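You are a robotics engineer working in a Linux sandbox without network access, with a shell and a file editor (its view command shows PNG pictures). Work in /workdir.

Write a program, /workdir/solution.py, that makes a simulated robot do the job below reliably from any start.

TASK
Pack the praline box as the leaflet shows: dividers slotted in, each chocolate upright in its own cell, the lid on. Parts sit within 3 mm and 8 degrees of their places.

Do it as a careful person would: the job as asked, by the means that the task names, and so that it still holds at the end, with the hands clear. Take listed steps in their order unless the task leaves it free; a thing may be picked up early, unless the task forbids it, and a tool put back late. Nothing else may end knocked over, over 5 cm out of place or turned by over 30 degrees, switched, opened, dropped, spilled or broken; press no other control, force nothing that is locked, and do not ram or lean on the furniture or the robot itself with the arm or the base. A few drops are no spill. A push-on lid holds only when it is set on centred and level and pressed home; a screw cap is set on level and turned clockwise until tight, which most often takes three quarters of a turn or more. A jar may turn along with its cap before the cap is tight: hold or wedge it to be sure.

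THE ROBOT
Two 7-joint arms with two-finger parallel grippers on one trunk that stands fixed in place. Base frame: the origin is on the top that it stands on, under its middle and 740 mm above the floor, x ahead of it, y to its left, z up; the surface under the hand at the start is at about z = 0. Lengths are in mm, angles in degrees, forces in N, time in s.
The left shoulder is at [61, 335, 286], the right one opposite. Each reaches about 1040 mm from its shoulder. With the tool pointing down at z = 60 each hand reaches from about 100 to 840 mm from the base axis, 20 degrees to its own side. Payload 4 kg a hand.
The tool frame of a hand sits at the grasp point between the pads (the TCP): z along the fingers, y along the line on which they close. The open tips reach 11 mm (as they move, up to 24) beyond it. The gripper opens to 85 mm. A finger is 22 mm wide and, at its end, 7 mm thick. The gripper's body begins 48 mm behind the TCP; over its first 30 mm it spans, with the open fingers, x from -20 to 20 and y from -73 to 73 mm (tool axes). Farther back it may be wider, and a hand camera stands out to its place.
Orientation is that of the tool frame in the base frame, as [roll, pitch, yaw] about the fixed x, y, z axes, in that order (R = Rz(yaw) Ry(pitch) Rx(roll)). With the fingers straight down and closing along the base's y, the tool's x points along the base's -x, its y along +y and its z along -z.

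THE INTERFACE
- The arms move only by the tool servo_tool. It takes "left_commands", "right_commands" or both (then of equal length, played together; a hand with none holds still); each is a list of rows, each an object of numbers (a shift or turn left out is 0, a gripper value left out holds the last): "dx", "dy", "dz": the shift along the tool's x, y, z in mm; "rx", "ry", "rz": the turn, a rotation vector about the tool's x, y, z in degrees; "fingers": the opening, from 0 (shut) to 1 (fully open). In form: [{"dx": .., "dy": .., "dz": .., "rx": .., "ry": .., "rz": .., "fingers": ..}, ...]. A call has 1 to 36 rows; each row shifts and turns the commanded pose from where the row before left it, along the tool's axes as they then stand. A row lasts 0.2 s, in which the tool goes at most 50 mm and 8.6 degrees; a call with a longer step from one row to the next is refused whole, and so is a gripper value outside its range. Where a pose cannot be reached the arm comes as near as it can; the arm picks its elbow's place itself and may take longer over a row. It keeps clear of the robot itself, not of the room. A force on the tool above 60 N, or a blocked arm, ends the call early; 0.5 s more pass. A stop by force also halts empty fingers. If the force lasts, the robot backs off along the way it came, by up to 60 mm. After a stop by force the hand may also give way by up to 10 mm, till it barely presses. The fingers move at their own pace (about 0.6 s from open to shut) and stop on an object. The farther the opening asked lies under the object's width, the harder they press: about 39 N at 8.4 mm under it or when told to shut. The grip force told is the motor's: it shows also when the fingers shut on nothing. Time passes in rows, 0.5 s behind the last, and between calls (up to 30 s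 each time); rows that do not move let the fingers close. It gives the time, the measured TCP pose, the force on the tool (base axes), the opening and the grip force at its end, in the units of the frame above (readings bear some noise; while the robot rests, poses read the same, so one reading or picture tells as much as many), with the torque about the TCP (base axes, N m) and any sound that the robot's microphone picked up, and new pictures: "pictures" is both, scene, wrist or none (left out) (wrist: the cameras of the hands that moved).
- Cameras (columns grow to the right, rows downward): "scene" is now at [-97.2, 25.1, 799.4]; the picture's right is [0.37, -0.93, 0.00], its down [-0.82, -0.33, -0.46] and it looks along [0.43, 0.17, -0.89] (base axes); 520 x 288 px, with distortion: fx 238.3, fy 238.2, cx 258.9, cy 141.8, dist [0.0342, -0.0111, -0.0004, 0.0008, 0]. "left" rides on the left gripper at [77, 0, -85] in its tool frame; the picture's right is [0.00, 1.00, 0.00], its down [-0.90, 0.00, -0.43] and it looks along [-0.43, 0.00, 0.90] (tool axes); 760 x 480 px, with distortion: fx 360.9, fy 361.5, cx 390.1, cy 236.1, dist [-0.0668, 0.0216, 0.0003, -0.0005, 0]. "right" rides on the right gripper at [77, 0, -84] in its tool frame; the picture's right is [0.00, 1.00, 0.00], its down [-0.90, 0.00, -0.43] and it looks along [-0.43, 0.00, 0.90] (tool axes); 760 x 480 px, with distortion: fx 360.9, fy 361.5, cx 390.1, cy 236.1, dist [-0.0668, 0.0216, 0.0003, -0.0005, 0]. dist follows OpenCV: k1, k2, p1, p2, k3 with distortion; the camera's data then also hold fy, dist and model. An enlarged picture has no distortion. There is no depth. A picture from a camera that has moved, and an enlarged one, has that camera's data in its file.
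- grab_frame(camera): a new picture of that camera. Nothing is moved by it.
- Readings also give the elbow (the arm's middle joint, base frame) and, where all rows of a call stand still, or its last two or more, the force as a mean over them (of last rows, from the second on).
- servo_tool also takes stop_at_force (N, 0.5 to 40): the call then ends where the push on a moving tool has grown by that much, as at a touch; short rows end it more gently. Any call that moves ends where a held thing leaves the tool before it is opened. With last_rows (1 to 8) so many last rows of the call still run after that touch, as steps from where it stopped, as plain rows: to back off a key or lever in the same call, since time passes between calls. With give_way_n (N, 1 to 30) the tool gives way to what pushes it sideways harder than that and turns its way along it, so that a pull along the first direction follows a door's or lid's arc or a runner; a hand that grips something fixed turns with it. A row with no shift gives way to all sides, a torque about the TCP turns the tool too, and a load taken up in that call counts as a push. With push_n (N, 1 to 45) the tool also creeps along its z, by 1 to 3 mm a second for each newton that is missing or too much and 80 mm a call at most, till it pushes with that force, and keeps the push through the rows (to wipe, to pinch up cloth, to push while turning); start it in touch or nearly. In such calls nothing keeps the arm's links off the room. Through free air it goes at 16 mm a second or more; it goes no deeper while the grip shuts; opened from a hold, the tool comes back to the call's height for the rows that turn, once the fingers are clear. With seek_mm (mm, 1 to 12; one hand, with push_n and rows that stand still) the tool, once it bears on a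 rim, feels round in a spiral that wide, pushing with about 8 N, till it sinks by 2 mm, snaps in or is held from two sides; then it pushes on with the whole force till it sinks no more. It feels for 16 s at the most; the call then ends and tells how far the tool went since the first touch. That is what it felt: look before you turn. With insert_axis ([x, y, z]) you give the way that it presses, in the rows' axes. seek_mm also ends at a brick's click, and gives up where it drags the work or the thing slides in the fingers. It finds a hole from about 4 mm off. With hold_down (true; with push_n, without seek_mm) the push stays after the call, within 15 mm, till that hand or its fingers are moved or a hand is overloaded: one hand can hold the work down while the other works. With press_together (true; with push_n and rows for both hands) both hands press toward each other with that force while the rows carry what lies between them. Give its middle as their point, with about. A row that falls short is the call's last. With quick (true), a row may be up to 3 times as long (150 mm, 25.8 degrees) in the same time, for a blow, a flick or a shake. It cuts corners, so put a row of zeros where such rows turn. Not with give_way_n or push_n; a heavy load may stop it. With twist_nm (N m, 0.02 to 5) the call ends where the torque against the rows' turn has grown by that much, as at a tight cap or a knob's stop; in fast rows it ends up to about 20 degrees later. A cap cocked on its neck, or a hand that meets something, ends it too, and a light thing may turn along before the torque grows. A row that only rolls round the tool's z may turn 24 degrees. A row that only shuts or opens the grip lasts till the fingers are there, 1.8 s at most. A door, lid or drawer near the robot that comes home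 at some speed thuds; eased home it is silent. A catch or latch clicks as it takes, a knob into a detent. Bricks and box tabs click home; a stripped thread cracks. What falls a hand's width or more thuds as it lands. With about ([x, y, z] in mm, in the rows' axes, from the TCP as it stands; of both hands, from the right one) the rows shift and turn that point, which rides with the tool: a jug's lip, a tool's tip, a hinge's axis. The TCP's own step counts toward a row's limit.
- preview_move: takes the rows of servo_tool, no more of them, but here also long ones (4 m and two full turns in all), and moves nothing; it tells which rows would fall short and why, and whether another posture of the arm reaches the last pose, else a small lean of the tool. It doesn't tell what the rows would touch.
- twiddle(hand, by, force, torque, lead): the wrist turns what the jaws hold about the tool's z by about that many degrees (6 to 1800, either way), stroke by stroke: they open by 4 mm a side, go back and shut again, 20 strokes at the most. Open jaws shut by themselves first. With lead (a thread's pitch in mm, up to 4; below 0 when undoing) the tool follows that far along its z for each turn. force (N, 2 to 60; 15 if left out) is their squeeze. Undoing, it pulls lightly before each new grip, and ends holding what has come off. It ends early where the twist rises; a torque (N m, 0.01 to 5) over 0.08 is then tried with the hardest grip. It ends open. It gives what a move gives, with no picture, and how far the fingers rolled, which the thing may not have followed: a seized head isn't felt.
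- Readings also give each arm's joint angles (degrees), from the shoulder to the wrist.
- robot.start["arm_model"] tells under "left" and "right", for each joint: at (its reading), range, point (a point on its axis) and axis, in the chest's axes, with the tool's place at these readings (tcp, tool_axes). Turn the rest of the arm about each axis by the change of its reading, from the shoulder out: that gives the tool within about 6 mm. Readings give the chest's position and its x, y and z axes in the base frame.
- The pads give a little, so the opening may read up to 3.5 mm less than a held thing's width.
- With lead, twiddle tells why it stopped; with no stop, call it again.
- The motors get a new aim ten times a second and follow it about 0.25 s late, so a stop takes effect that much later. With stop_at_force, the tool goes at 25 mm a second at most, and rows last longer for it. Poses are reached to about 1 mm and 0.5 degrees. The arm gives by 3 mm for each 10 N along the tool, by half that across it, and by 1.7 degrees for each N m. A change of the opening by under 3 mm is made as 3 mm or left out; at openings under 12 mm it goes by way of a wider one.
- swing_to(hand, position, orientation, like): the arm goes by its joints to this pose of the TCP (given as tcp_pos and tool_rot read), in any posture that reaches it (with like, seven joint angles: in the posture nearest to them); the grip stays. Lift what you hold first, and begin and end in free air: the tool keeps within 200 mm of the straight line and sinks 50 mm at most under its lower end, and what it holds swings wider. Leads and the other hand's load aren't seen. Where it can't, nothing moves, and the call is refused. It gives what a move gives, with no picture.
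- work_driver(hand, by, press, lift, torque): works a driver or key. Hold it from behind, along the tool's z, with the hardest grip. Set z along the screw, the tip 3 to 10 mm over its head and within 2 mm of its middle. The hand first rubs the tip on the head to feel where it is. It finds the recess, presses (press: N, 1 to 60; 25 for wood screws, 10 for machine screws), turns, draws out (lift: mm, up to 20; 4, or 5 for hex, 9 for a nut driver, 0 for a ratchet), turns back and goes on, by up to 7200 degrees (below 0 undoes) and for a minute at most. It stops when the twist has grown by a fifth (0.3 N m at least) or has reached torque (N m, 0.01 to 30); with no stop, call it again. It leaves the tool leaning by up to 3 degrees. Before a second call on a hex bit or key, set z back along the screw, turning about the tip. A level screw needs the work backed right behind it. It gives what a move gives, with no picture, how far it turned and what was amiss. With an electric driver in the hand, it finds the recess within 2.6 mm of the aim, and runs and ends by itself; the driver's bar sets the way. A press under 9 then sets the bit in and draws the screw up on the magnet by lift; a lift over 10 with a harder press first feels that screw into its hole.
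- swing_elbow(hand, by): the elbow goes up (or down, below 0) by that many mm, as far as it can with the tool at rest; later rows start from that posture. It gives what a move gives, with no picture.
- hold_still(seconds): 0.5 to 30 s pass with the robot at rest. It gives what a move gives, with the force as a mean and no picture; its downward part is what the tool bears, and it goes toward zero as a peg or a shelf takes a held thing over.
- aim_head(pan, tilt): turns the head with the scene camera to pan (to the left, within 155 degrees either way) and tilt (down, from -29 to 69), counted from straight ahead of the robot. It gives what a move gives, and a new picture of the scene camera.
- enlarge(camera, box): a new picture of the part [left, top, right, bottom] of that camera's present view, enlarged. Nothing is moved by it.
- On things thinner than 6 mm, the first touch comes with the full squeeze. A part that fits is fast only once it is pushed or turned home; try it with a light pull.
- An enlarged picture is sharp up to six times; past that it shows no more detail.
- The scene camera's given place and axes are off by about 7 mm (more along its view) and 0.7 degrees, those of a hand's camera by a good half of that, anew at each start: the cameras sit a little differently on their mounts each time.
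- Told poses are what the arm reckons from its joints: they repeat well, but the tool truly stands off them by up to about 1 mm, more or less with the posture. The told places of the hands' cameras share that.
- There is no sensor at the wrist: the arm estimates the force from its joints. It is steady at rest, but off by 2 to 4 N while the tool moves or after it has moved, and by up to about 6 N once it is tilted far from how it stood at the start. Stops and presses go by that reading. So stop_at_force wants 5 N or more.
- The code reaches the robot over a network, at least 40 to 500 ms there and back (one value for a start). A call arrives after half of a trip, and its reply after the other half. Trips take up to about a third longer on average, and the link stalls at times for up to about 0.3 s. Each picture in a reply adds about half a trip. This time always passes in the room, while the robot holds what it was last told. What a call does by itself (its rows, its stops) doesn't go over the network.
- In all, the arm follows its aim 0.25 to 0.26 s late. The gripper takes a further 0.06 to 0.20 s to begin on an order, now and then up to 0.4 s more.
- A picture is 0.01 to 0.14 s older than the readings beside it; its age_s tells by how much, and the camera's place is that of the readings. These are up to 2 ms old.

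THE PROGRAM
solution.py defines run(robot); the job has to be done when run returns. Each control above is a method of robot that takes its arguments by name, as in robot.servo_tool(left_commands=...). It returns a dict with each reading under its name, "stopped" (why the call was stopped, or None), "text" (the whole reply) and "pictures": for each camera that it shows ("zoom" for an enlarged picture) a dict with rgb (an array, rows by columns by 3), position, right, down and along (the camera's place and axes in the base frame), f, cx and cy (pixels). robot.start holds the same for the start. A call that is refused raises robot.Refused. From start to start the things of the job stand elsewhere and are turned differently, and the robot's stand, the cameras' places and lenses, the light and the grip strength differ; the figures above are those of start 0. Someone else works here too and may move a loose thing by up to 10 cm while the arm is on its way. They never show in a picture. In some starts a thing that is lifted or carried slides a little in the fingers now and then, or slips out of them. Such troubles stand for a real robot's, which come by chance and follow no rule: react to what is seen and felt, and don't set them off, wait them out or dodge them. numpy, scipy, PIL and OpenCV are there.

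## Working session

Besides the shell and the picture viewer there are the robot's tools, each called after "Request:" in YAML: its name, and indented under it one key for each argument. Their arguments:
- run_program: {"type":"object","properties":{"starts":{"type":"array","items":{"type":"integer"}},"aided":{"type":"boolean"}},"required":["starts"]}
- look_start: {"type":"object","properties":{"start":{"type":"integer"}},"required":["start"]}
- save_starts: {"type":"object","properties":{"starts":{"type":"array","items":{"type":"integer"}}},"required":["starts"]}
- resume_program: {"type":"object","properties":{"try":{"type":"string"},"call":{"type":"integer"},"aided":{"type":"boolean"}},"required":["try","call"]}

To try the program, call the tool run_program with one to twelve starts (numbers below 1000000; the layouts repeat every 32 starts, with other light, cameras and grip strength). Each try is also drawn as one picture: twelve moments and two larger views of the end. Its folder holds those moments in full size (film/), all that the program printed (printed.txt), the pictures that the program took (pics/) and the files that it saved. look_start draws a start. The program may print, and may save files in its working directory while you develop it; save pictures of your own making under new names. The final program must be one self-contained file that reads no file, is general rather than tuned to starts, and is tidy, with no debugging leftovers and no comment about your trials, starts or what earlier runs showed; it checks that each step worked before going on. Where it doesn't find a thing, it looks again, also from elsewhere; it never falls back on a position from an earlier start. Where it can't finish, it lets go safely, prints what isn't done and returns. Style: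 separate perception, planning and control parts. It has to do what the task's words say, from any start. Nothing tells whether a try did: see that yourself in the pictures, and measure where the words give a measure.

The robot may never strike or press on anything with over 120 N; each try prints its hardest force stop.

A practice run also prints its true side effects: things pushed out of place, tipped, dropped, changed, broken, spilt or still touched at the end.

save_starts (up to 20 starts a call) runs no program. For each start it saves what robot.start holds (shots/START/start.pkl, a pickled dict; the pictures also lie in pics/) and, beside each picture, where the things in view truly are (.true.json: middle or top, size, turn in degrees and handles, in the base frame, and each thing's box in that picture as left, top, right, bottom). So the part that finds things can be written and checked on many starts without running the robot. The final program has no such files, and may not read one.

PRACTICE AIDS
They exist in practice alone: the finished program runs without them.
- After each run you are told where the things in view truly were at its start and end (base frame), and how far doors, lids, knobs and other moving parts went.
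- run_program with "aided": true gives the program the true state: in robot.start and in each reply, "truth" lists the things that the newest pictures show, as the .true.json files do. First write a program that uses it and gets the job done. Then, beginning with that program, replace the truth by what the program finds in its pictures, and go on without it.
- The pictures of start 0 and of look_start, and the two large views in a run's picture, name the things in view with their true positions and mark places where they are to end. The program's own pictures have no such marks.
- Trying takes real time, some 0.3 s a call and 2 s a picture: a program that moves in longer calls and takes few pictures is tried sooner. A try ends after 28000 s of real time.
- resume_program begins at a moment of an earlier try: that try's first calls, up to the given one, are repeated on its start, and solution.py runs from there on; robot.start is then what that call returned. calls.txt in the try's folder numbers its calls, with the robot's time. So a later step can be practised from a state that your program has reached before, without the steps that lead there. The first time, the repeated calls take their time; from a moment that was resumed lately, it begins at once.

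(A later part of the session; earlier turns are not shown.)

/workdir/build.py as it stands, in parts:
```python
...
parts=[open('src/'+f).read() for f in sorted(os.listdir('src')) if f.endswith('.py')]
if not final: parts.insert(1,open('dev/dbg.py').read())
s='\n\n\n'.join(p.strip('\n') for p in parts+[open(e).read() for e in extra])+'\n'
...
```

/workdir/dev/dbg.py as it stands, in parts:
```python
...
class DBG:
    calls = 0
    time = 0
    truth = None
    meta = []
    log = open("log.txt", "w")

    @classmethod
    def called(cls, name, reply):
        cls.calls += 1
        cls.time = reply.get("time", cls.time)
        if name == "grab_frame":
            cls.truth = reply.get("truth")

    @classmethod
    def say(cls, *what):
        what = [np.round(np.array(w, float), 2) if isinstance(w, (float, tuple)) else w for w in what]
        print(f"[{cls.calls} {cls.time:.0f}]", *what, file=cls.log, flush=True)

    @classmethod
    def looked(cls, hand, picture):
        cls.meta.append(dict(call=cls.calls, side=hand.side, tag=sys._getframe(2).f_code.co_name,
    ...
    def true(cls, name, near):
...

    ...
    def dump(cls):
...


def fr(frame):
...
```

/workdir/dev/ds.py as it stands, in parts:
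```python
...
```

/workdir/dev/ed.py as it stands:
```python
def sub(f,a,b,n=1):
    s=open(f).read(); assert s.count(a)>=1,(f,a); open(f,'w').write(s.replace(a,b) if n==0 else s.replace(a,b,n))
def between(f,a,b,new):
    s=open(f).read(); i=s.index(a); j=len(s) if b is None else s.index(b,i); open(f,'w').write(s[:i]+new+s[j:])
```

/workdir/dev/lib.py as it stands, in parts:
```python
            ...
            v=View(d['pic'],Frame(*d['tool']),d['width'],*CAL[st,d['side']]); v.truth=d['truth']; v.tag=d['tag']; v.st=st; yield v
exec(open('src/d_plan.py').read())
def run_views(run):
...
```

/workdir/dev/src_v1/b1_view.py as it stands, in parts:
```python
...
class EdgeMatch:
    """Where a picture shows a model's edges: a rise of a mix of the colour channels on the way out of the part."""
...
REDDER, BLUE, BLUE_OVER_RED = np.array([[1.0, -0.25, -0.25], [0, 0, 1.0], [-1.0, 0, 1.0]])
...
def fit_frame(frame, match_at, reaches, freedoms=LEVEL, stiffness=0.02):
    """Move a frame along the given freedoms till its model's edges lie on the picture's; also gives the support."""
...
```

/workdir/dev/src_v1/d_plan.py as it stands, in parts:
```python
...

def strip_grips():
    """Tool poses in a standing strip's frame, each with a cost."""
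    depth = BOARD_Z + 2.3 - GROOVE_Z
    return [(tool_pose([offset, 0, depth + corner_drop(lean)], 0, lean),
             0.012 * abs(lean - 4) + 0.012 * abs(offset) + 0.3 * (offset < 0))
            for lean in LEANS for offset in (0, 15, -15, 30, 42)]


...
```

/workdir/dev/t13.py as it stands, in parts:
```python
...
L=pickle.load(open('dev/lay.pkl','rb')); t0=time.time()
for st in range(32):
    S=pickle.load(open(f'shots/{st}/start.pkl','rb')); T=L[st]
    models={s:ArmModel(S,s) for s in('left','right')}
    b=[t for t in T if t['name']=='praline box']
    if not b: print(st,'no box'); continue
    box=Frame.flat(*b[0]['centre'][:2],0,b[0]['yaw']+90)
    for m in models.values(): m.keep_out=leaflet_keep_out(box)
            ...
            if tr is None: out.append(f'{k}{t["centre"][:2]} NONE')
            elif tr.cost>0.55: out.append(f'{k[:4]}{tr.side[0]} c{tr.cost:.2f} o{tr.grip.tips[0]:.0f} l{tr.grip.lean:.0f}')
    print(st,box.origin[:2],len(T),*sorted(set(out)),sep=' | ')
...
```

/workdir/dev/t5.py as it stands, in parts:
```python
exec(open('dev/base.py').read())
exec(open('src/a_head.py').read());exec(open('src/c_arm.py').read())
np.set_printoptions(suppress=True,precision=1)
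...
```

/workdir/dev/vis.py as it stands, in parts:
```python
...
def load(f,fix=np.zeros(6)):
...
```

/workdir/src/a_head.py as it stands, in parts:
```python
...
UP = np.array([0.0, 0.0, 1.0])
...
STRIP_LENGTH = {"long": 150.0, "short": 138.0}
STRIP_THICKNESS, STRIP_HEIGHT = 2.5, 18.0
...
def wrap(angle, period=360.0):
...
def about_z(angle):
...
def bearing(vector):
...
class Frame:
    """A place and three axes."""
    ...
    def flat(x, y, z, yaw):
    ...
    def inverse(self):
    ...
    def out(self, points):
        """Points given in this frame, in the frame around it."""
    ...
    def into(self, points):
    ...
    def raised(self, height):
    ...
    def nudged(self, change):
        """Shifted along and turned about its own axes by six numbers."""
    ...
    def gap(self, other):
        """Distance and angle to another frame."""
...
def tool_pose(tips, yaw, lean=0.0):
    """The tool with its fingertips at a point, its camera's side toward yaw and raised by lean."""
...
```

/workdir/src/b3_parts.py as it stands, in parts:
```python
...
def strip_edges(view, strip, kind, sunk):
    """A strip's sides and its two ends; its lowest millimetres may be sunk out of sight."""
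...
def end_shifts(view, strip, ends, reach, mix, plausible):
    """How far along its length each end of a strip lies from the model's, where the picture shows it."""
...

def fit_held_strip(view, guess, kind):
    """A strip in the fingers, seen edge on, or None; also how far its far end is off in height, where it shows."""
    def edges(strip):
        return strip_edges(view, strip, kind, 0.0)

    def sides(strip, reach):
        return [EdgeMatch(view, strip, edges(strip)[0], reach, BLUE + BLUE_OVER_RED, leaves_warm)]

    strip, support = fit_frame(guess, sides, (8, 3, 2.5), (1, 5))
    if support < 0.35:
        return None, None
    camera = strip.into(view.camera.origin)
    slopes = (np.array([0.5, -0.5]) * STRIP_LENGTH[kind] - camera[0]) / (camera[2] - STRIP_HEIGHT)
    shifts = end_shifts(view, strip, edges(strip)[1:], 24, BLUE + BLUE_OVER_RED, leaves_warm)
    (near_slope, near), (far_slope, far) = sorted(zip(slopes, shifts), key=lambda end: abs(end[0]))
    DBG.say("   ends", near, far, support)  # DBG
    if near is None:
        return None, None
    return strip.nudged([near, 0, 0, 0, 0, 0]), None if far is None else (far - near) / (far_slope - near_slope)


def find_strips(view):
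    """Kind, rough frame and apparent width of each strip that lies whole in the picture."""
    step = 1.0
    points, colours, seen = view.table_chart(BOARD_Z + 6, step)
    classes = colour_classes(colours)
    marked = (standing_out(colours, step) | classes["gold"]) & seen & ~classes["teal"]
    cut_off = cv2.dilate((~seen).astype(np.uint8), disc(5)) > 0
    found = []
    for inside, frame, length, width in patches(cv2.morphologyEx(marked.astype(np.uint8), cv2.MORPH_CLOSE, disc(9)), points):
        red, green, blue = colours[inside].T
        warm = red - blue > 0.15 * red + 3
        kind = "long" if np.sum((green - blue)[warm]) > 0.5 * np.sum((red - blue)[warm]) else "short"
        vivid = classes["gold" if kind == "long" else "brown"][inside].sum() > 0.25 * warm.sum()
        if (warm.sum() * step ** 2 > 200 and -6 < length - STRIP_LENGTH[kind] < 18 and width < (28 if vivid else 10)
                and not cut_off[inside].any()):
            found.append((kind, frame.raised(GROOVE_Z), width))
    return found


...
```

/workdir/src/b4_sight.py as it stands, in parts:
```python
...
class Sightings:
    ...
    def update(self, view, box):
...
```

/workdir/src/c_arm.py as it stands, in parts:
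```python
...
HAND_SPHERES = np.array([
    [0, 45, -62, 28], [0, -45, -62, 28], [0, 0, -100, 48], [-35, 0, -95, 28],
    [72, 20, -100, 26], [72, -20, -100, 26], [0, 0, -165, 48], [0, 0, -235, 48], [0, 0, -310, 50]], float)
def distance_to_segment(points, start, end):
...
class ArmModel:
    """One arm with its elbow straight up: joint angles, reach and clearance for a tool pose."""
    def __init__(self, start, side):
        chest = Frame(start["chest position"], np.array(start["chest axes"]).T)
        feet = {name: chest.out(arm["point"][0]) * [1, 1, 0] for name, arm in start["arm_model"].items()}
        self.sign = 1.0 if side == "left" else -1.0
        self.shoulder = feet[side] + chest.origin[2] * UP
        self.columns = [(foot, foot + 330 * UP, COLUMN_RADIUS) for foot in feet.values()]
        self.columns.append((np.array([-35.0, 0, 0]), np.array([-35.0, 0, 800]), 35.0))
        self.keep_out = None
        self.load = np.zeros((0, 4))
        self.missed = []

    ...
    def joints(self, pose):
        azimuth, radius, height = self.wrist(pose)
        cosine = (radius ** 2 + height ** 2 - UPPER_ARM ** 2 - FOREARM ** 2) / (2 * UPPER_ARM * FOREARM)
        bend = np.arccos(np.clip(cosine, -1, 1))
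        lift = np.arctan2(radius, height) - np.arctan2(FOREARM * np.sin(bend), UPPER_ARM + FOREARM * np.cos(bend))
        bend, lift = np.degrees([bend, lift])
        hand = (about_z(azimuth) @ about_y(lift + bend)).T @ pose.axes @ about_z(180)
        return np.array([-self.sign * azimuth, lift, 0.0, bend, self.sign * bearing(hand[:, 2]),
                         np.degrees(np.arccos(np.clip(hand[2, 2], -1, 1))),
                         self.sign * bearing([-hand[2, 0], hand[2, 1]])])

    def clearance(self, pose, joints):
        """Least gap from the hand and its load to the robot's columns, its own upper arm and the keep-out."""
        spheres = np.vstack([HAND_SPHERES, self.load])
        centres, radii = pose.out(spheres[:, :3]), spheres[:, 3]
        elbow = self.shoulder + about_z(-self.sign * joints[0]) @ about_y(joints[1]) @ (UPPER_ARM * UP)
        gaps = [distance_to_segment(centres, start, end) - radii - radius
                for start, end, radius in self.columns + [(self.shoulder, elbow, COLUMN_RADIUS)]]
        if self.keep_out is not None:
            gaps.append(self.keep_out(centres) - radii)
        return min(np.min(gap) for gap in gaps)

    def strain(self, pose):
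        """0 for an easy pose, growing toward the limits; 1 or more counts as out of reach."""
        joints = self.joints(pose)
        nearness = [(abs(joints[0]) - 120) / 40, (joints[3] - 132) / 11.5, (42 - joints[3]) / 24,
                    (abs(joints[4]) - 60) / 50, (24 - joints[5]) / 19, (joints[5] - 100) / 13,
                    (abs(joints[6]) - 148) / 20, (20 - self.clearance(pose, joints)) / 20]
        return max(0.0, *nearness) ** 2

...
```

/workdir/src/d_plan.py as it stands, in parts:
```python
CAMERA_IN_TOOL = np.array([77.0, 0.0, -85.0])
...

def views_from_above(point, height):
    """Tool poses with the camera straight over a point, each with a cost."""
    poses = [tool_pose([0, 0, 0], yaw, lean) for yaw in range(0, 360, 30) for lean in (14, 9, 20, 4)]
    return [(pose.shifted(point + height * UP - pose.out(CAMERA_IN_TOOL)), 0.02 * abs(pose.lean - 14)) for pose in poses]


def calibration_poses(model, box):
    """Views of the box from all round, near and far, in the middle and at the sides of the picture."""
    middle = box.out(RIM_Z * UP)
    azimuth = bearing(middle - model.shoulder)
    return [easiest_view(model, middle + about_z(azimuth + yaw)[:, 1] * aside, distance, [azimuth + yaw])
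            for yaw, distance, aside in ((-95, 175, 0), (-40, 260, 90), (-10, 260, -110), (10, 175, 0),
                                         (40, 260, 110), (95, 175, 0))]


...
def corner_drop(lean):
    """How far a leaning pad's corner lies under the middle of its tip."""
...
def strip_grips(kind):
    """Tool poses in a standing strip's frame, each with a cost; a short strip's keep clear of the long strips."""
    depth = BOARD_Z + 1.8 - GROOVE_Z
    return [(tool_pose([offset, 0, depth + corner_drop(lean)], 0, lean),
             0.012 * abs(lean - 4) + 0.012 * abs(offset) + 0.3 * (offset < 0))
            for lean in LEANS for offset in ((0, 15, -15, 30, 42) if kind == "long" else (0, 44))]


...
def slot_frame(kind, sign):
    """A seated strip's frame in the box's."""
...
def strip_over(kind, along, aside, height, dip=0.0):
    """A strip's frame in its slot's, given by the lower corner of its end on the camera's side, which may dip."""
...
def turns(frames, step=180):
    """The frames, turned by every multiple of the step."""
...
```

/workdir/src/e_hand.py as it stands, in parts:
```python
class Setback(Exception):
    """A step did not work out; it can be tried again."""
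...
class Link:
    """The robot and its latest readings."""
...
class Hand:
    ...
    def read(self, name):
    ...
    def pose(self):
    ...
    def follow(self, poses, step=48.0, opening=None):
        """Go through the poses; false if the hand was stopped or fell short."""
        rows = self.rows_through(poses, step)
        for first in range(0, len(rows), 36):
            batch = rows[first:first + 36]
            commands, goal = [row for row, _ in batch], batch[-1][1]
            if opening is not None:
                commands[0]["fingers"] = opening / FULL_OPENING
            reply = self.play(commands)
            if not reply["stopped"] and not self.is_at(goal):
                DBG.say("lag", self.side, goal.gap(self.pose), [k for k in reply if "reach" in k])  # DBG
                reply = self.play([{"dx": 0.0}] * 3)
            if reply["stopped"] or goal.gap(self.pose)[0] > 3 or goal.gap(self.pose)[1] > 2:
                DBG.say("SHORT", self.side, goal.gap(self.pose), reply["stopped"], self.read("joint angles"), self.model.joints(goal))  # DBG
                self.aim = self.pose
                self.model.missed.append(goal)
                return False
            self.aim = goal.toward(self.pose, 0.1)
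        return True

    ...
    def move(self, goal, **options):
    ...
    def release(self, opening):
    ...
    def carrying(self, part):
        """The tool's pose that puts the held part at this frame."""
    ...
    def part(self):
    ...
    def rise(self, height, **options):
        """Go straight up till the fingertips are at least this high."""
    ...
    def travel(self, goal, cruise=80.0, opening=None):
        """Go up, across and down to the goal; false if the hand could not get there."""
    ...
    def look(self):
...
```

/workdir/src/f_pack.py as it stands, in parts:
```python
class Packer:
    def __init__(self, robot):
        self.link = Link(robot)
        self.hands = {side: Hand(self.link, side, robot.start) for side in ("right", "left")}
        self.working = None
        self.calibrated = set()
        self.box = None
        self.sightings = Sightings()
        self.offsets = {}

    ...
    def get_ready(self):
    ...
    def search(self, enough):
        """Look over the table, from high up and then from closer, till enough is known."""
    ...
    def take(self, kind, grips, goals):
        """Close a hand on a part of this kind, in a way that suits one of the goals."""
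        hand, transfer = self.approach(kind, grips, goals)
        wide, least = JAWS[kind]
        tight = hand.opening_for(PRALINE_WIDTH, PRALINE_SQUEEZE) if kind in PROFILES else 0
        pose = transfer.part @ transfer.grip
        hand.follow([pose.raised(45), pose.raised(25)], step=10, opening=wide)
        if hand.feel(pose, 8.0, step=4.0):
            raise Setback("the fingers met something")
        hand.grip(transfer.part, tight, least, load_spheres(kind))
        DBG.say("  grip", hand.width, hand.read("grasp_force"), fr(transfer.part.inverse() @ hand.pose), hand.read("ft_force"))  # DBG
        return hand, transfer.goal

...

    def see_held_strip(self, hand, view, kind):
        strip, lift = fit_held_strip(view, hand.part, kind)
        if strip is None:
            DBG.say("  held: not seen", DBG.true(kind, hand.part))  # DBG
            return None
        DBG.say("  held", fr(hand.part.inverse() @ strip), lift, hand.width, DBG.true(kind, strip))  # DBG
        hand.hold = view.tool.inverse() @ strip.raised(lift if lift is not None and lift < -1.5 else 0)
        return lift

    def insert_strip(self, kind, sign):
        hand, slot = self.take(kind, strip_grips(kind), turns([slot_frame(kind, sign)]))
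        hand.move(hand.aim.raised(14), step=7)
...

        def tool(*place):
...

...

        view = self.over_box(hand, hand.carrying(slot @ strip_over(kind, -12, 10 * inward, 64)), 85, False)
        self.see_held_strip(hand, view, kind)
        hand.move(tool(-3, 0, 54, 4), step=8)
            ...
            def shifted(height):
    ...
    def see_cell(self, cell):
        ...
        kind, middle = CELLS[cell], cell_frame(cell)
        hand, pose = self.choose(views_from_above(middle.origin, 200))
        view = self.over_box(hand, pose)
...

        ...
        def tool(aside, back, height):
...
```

```bash
cd /workdir; cat > /tmp/e.py <<'E'
exec(open('dev/ed.py').read())
f='src/c_arm.py'
sub(f,"        self.columns.append((np.array([-35.0","        self.columns += [(foot + 250 * UP, foot + 520 * UP, 85.0) for name, foot in feet.items() if name != side]\n        self.columns.append((np.array([-35.0")
between(f,"        return np.array([-self.sign * azimuth","    def clearance",'''        twist, roll = self.sign * bearing(hand[:, 2]), self.sign * bearing([-hand[2, 0], hand[2, 1]])
        nod = np.degrees(np.arccos(np.clip(hand[2, 2], -1, 1)))
        if nod < 12:
            twist, roll = 0.0, wrap(twist + roll)
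        return np.array([-self.sign * azimuth, lift, 0.0, bend, twist, nod, roll])

''')
sub(f,"(24 - joints[5]) / 19,","min((24 - joints[5]) / 19, 0.88),")
f='src/d_plan.py'
sub(f,'''0.012 * abs(offset) + 0.3 * (offset < 0))
            for lean in LEANS for offset in ((0, 15, -15, 30, 42) if kind == "long" else (0, 44))]''','''0.012 * abs(offset) + 0.3 * (offset < 0))
            for lean in LEANS for offset in ((0, 15, -15, 30, -30, 42, -42) if kind == "long" else (0, 44, -44))]''')
f='src/e_hand.py'
sub(f,"goal.gap(self.pose)[0] > 3 or goal.gap(self.pose)[1] > 2:","goal.gap(self.pose)[0] > 5.5 or goal.gap(self.pose)[1] > 2.5:")
f='src/f_pack.py'
sub(f,'''        hand.follow([pose.raised(45), pose.raised(25)], step=10, opening=wide)
''','''        if not hand.follow([pose.raised(45), pose.raised(25)], step=10, opening=wide):
            raise Setback("the hand could not get down to it")
''')
sub('dev/dbg.py','''    @classmethod
    def called(''','''    @classmethod
    def begin(cls, start):
        if "arm_model" in start:
            pickle.dump({k: v for k, v in start.items() if k != "pictures"}, open("start.pkl", "wb"))

    @classmethod
    def called(''')
sub(f,"        self.link = Link(robot)\n","        DBG.begin(robot.start)  # DBG\n        self.link = Link(robot)\n")
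sub('dev/t13.py','strip_grips()','strip_grips(k)')
sub('dev/t13.py',"b=[t for t in T if t['name']=='praline box']\n    if not b: print(st,'no box'); continue\n    box=Frame.flat(*b[0]['centre'][:2],0,b[0]['yaw']+90)","box=Frame.flat(*BOX[st],0,0)")
sub('dev/t13.py',"for st in range(32):","BOX={st:(325,y) for y,ss in {185:(0,12,17,19,26,29,30),-215:(2,5,6,9,11,15,16,21,25,31),35:(4,18),-15:(7,8,10,14,22,24),85:(13,23,28),135:(27,)}.items() for st in ss}; BOX.update({1:(275,235),3:(275,235),20:(275,235)})\nfor st in range(32):")
sub('dev/t13.py',"    out=[]\n","    out=[]\n    lid=next(t for t in T if 'lid' in t['name']); lf=Frame.flat(*lid['centre'],lid['yaw']+90)\n    T=[t for t in T if 'strip' not in t['name']]+[dict(name=n,centre=lf.out([d,0,0]).round(),yaw=lid['yaw']) for n,d in (('long',-202),('long',-169),('short',-136),('short',-103))]\n")
sub('dev/t13.py',"tr.cost>0.55","tr.cost>0.6")
E
python3 /tmp/e.py; python3 dev/t13.py | cut -c1-200
```

```text
0 | [325. 185.] | 17
1 | [275. 235.] | 16
2 | [ 325. -215.] | 16
3 | [275. 235.] | 16
4 | [325.  35.] | 16 | longr c0.79 o30 l-20
5 | [ 325. -215.] | 16 | cherr c0.82 o0 l-15
6 | [ 325. -215.] | 16
7 | [325. -15.] | 16 | longr c0.68 o30 l-20
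8 | [325. -15.] | 16
9 | [ 325. -215.] | 16 | cherl c0.77 o0 l30
10 | [325. -15.] | 16 | long[163. 327.] NONE
11 | [ 325. -215.] | 16
12 | [325. 185.] | 19
13 | [325.  85.] | 16
14 | [325. -15.] | 16
15 | [ 325. -215.] | 16 | cherl c0.72 o0 l30
16 | [ 325. -215.] | 16
17 | [325. 185.] | 17
18 | [325.  35.] | 16
19 | [325. 185.] | 18 | longl c0.88 o30 l-20
20 | [275. 235.] | 19
21 | [ 325. -215.] | 16
22 | [325. -15.] | 16
23 | [325.  85.] | 16
24 | [325. -15.] | 16
25 | [ 325. -215.] | 16 | cherl c0.72 o0 l30
26 | [325. 185.] | 17
27 | [325. 135.] | 16
28 | [325.  85.] | 16
29 | [325. 185.] | 18
30 | [325. 185.] | 17
31 | [ 325. -215.] | 16 | cherr c0.98 o0 l-20 | cherr c1.41 o0 l-20
90.47286987304688 [((0, 0), [0, 180, 25, -155, 42, -138, 65, -115, 90, -90, 115, -65, 138, -42, 155, -25]), ((0, 1), [42, -138, 65, -115, 90, -90, 115, -65, 138, -42]), ((1, 0), [0, 180, 25, -155, 42,
```

```bash
cd /workdir; cat > dev/t33.py <<'E'
exec(open('dev/lib.py').read())
S=pickle.load(open('shots/10/start.pkl','rb'))
m=ArmModel(S,'right')
for off,lean in ((-42,20),(-42,25),(-42,30),(-42,35),(-55,25),(-55,30),(-30,30)):
    p=Frame.flat(163,327,13,78)@tool_pose([off,0,8.8+corner_drop(lean)],0,lean)
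    for q in (p,p.raised(50)):
        c=q.out(HAND_SPHERES[:,:3])
        print(off,lean,m.joints(q).round(),[round(np.min(distance_to_segment(c,a,b)-HAND_SPHERES[:,3]-r)) for a,b,r in m.columns],round(m.strain(q),2))
E
python3 dev/t33.py
```

```text
-42 20 [82. 46.  0. 93.  4. 21. -7.] [-3, 407, 6, 156] 1.29
-42 20 [82. 41.  0. 91.  3. 27. -6.] [-3, 411, -23, 156] 4.53
-42 25 [82. 45.  0. 99.  0. 11. -4.] [2, 381, 5, 133] 0.8
-42 25 [82. 40.  0. 97.  6. 18. -9.] [2, 383, -23, 133] 4.61
-42 30 [ 82.  45.   0. 104.   0.   2.  -4.] [7, 355, 6, 113] 0.77
-42 30 [ 82.  39.   0. 103.   0.   8.  -4.] [7, 356, -21, 113] 4.23
-42 35 [ 83.  45.   0. 110.   0.  10.  -4.] [11, 330, 8, 94] 0.57
-42 35 [ 83.  39.   0. 109.   0.   3.  -4.] [11, 331, -17, 94] 3.49
-55 25 [ 82.  44.   0. 102.   0.   9.  -4.] [7, 368, 7, 123] 0.59
-55 25 [ 82.  39.   0. 100.   7.  16. -10.] [7, 370, -20, 123] 4.1
-55 30 [ 83.  44.   0. 107.   0.   2.  -4.] [11, 342, 9, 103] 0.77
-55 30 [ 83.  38.   0. 106.   0.   7.  -4.] [11, 343, -17, 103] 3.43
-30 30 [ 82.  46.   0. 102.   0.   3.  -4.] [-2, 367, 4, 122] 1.19
-30 30 [ 82.  40.   0. 101.   0.  10.  -4.] [-2, 368, -23, 122] 4.71
```

```bash
cd /workdir; cat > /tmp/e.py <<'E'
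exec(open('dev/ed.py').read())
sub('src/c_arm.py',"(foot + 250 * UP, foot + 520 * UP, 85.0)","(foot + 350 * UP, foot + 520 * UP, 85.0)")
E
python3 /tmp/e.py; python3 dev/t33.py | sed -n 3,8p; sed -i 's/for st in range(32):/import sys\nfor st in map(int,sys.argv[1:]) if sys.argv[1:] else range(32):/' dev/t13.py;  python3 dev/t13.py 4 7 10 19 9 31| cut -c1-100 | head -6; grep -B12 -A6 "128 210" runs/023_start101/log.txt | cut -c1-160; sed -n 120,134p runs/023_start101/calls.txt
```

```text
-42 25 [82. 45.  0. 99.  0. 11. -4.] [2, 381, 57, 133] 0.8
-42 25 [82. 40.  0. 97.  6. 18. -9.] [2, 383, 39, 133] 0.8
-42 30 [ 82.  45.   0. 104.   0.   2.  -4.] [7, 355, 75, 113] 0.77
-42 30 [ 82.  39.   0. 103.   0.   8.  -4.] [7, 356, 44, 113] 0.69
-42 35 [ 83.  45.   0. 110.   0.  10.  -4.] [11, 330, 90, 94] 0.57
-42 35 [ 83.  39.   0. 109.   0.   3.  -4.] [11, 331, 46, 94] 0.77
4 | [325.  35.] | 16 | longr c0.66 o30 l-20
7 | [325. -15.] | 16 | longr c0.68 o30 l-20
10 | [325. -15.] | 16 | longr c1.99 o-42 l25 | longr c2.23 o-42 l25
19 | [325. 185.] | 18 | longl c0.88 o30 l-20 | longr c0.88 o0 l35
9 | [ 325. -215.] | 16 | cherl c0.77 o0 l30
31 | [ 325. -215.] | 16 | cherl c0.76 o0 l25
[111 180]   box (-0.1 -0.0 0.0 | 0.0 0.0 -0.0) 1.02 0.89 TRUE 326 -216 34 y-90 t0
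[111 180]    ends 1.63 1.88 0.8
[111 180]   held (1.6 0.5 0.0 | 0.0 0.0 0.1) -0.17 2.4 TRUE 317 -229 72 y-180 t0
[114 184]   box (0.2 -0.0 0.0 | 0.0 0.0 0.0) 1.0 0.89 TRUE 326 -216 34 y-90 t0
[114 184]    ends -0.5 0.83 0.9
[114 184]   held (-0.5 -0.1 -0.0 | 0.0 0.0 -0.1) -0.9 2.4 TRUE 327 -240 53 y180 t0
[114 184]   in along -0.52 lat -0.42 -0.16 z 44.1 pitch -0.40 [-4.4 -1.1  2.8]
[116 188]   down along 0.10 lat -0.24 0.27 z 22.2 pitch -0.20 [-0.1 -0.6  2.6]
[119 190] END short TRUE 328 -240 31 y180 t0 TRUE 327 -216 34 y-90 t0
[122 194] plan foil right 0.09 [0. 0. 7.] 0.0 0.0 155.0
[125 202]   box (0.5 -0.2 0.0 | 0.0 0.0 0.1) 1.0 1.0 TRUE 327 -216 34 y-90 t0
[127 208] lag right [44.28 13.4 ] ['right hand out of reach, approached as far as the arm can']
[128 210] SHORT right [44.67 13.5 ] None [-175.3  -66.3  -85.3  112.4  -66.7   85.   121.2] [-46.95  29.94   0.   113.32  -0.    36.74  46.95]
[132 218]   NOT THERE (331.7 -621.1 4.0 | 0.0 0.0 0.0) TRUE 326 -639 16 y75 t0
[134 221] plan foil right 0.09 [0. 0. 7.] 30.0 0.0 0.0
[136 225]   box (-0.2 0.3 0.0 | 0.0 0.0 0.2) 1.0 1.0 TRUE 327 -216 34 y-90 t0
[138 229]   part (326.1 -637.9 4.0 | 0.0 0.0 30.0) TRUE 326 -639 16 y75 t0
[141 234]   grip 25.3 10.7 (0.8 -0.5 29.4 | -179.9 -0.1 0.2) [-0.8 -0.6  1.9]
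[143 238]   box (0.3 -0.1 0.0 | 0.0 0.0 -0.2) 1.0 0.94 TRUE 327 -216 34 y-90 t0
120 191.5 s swing_elbow
121 194.2 s servo_tool
122 194.3 s grab_frame
123 196.1 s swing_elbow
124 201.6 s servo_tool
125 201.7 s grab_frame
126 203.5 s swing_elbow
127 208.4 s servo_tool
128 209.6 s servo_tool
129 210.9 s servo_tool
130 217.3 s swing_to
131 218.5 s servo_tool
132 218.6 s grab_frame
133 221.1 s servo_tool
134 221.2 s grab_frame
```

```bash
cd /workdir; cat > dev/slides.py <<'E'
import sys,glob,re,numpy as np
for d in sorted(glob.glob(f'runs/{sys.argv[1]}_start*'),key=lambda d:int(d.split('start')[1])):
    L=open(d+'/log.txt').read().splitlines(); P=[];S=[];D=[]
    for l in L:
        m=re.search(r'  over .*\((\S+) (\S+) (\S+) \|.*TRUE (\S+) (\S+) (\S+) y\S+ t(\d+)',l)
        if m: P.append('%.0f%s'%(float(m[6])-11.5-float(m[3]),'t'+m[7] if int(m[7])>1 else ''))
        m=re.search(r'  held \(.*?\) (\S+) (\S+) TRUE \S+ \S+ (\S+) y\S+ t(\d+)',l)
        if m: S.append(m[3]+('t'+m[4] if int(m[4])>1 else ''))
        m=re.search(r'  held \(\S+ \S+ (\S+) \| (\S+) (\S+) \S+\) (\S+) \(',l)
        if m: D.append('%s/%s'%(m[1],m[4]))
    print(d[5:],'P',*P[:10],'S',*S[:10],'L',*D[:5])
E
python3 dev/slides.py 023
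```

```text
023_start100 P 0 1 1 -1 0 0 -0 0 0 S 73 53 77t6 57t6 73 53 73 54 L 0.4/0.67 -0.1/0.67 -0.8/0.84 0.6/0.85
023_start101 P -0 -0 0 -0 -0 -0 0 0 -0 S 74 54 73 53 73 54 72 53 L -0.2/0.84 0.8/0.79 -0.4/0.85 -0.2/0.86
023_start102 P -0 -0 0 0 0 -0 -0 0 -0 S 71 52 72 52 71 75 54 L -5.2/0.83 -0.0/0.86 -0.6/0.86 0.0/0.89
023_start103 P 1 0 -0 -0 0 0 0 0 -0 S 73 54 75t5 55t4 73 54 73 54 L 0.7/0.7 0.3/0.71 -1.1/0.83 -0.1/0.8
023_start104 P 1 -0 0 0 0 0 -0 1 0 S 73 54 74 53 74 54 73 53 L 0.0/0.68 0.2/0.64 0.1/0.84 -0.4/0.84
023_start105 P 0 -1 1 0 0 0 -0 0 0 S 72 53 73 53 72 53 73 54 L -0.0/0.8 0.1/0.78 0.1/0.87 -0.3/0.86
023_start106 P -0 0 -0 0 -1 -0 -0 0 -0 S 73 54 73 54 74 54 L 0.5/0.77 -0.4/0.86 0.1/0.88 0.1/0.87
023_start107 P 0 -0 -0 -0 -1t2 1 0 -0 1 S 72 52 71 52 72 73 53 L -0.3/0.8 0.7/0.77 -0.8/0.86 0.5/0.84
023_start108 P -0 0 0 -0 -1 -0 1t3 0 0t3 S 73 54 72 52 73 56t2 73 53 L 0.6/0.75 -5.6/0.77 0.3/0.85 -0.4/0.7 -6.2/0.79
023_start109 P 0 -1 0 0 0 0 0 0 0 S 73 54 73 54 73 54 73 54 L -6.6/0.79 -0.9/0.79 0.1/0.82 0.7/0.83
023_start110 P 0 0 -0 -0 0 1 0 0 0 S 73 53 73 53 73 53 74 54 L 0.2/0.76 -0.6/0.83 0.9/0.88 -0.5/0.93
023_start111 P -0 0 1 0 -0 0 0 0 -1 S 73 53 73 53 74 55 73 L 0.4/0.58 1.0/0.8 -1.0/0.83 -0.1/0.83
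```

```bash
cd /workdir; cat > /tmp/e.py <<'E'
exec(open('dev/ed.py').read())
f='src/d_plan.py'
between(f,'def views_from_above','def calibration_poses','''def views_of(point, eye):
    """Tool poses with the camera at this offset from a point and the point in plain view, each with a cost."""
    options = []
    for yaw in range(0, 360, 30):
        ahead, _, height = eye @ about_z(yaw)
        for change in (0, -5, 6, -10):
            pose = tool_pose([0, 0, 0], yaw, 14 - np.degrees(np.arctan2(ahead, height)) + change)
            options.append((pose.shifted(point + eye - pose.out(CAMERA_IN_TOOL)),
                            0.02 * abs(change) + 0.004 * abs(pose.lean - 10)))
    return options


''')
f='src/f_pack.py'
sub(f,"views_from_above(middle.origin, 200)","views_of(middle.origin, 200 * UP)")
between(f,"    def see_held_strip","    def insert_strip",'''    def see_held_strip(self, hand, view, kind, with_ends):
        strip = fit_held_strip(view, hand.part, kind)
        if strip is not None and with_ends:
            strip = fit_held_ends(view, strip, kind)
        if strip is not None:
            DBG.say("  held", fr(hand.part.inverse() @ strip), 0, hand.width, DBG.true(kind, strip))  # DBG
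            hand.hold = view.tool.inverse() @ strip

''')
sub(f,"self.see_held_strip(hand, view, kind)","self.see_held_strip(hand, view, kind, True)")
sub(f,"self.see_held_strip(hand, view, kind)","self.see_held_strip(hand, view, kind, False)")
f='src/b3_parts.py'
between(f,'def fit_held_strip','def find_strips','''def fit_held_strip(view, guess, kind):
    """A strip in the fingers, seen edge on and fitted sideways only; or None."""
    def sides(strip, reach):
        return [EdgeMatch(view, strip, strip_edges(view, strip, kind, 0.0)[0], reach, BLUE + BLUE_OVER_RED, leaves_warm)]

    strip, support = fit_frame(guess, sides, (8, 3, 2.5), (1, 5))
    return strip if support > 0.35 else None


def fit_held_ends(view, strip, kind):
    """The held strip, moved along itself as its nearer end shows, and lowered if both ends show that it has slid."""
    camera = strip.into(view.camera.origin)
    slopes = (np.array([0.5, -0.5]) * STRIP_LENGTH[kind] - camera[0]) / (camera[2] - STRIP_HEIGHT)
    shifts = end_shifts(view, strip, strip_edges(view, strip, kind, 0.0)[1:], 24, BLUE + BLUE_OVER_RED, leaves_warm)
    (near_slope, near), (far_slope, far) = sorted(zip(slopes, shifts), key=lambda end: abs(end[0]))
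    DBG.say("   ends", near, far)  # DBG
    if near is None:
        return strip
    lift = 0.0 if far is None else (far - near) / (far_slope - near_slope)
    lift = lift if lift < -1.5 else 0.0
    return strip.nudged([near - lift * near_slope, 0, lift, 0, 0, 0])


''')
E
python3 /tmp/e.py; cat > dev/x18.py <<'E'
def run(robot):
    p = Packer(robot)
    p.get_ready()
    p.search(lambda: p.box is not None)
    rng = np.random.default_rng(int(abs(robot.start["left_tcp_pos"][0] * 1000 + robot.start["right_tcp_pos"][1] * 77)))
    inserted = rng.integers(0, 3)
    for n, (kind, sign) in enumerate((("long", 1), ("long", -1), ("short", 1), ("short", -1))):
        try:
            if n < inserted + (inserted == 2) * rng.integers(0, 2):
                p.insert_strip(kind, sign)
                spot = p.box.origin + [0, 0, 35]
            else:
                hand, slot = p.take(kind, strip_grips(kind), turns([slot_frame(kind, sign)]))
                hand.move(hand.aim.raised(14), step=7)
                how = rng.choice(["lift", "route", "route", "over", "in"])
                goal = hand.carrying(p.box @ slot @ strip_over(kind, -12, 10, 64))
                route = hand.model.route(hand.aim, goal, 85)
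                if how == "route":
                    hand.follow(route[:rng.integers(1, len(route))])
                elif how != "lift":
                    hand.follow(route)
                if how == "in":
                    hand.move(hand.carrying(p.box @ slot @ strip_over(kind, rng.choice([0, 3]), rng.choice([2, -3, 4]), 52)), step=8)
                here = hand.part
                hand.release(30)
                hand.rise(110)
                hand.look()
                t = min([t for t in DBG.truth if kind in t["name"]], key=lambda t: np.linalg.norm(t["centre"][:2] - here.origin[:2]))
                DBG.say("FALL", kind, how, fr(here), t)
                spot = np.array([*(here.origin[:2] + rng.normal(0, 15, 2)), 25])
            for eye in ([0, 0, 230], [110, 0, 210], [0, 110, 210], [-110, 0, 210], [0, -110, 210]):
                eye = np.array(eye, float) @ about_z(30)
                hand = p.hands[p.working]
                pose = min(views_of(spot, eye), key=lambda o: o[1] + hand.model.strain(o[0]) + 0.001 * hand.aim.gap(o[0])[1])[0]
                if hand.model.strain(pose) < 1 and hand.travel(pose, opening=85):
                    hand.look()
            DBG.say("SET", kind, *spot)
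        except Setback as s:
            DBG.say("SETBACK", s)
            h = p.hands[p.working]; h.release(40); h.rise(120)
E
python3 build.py dev/x18.py
```

```text
1583 lines
```

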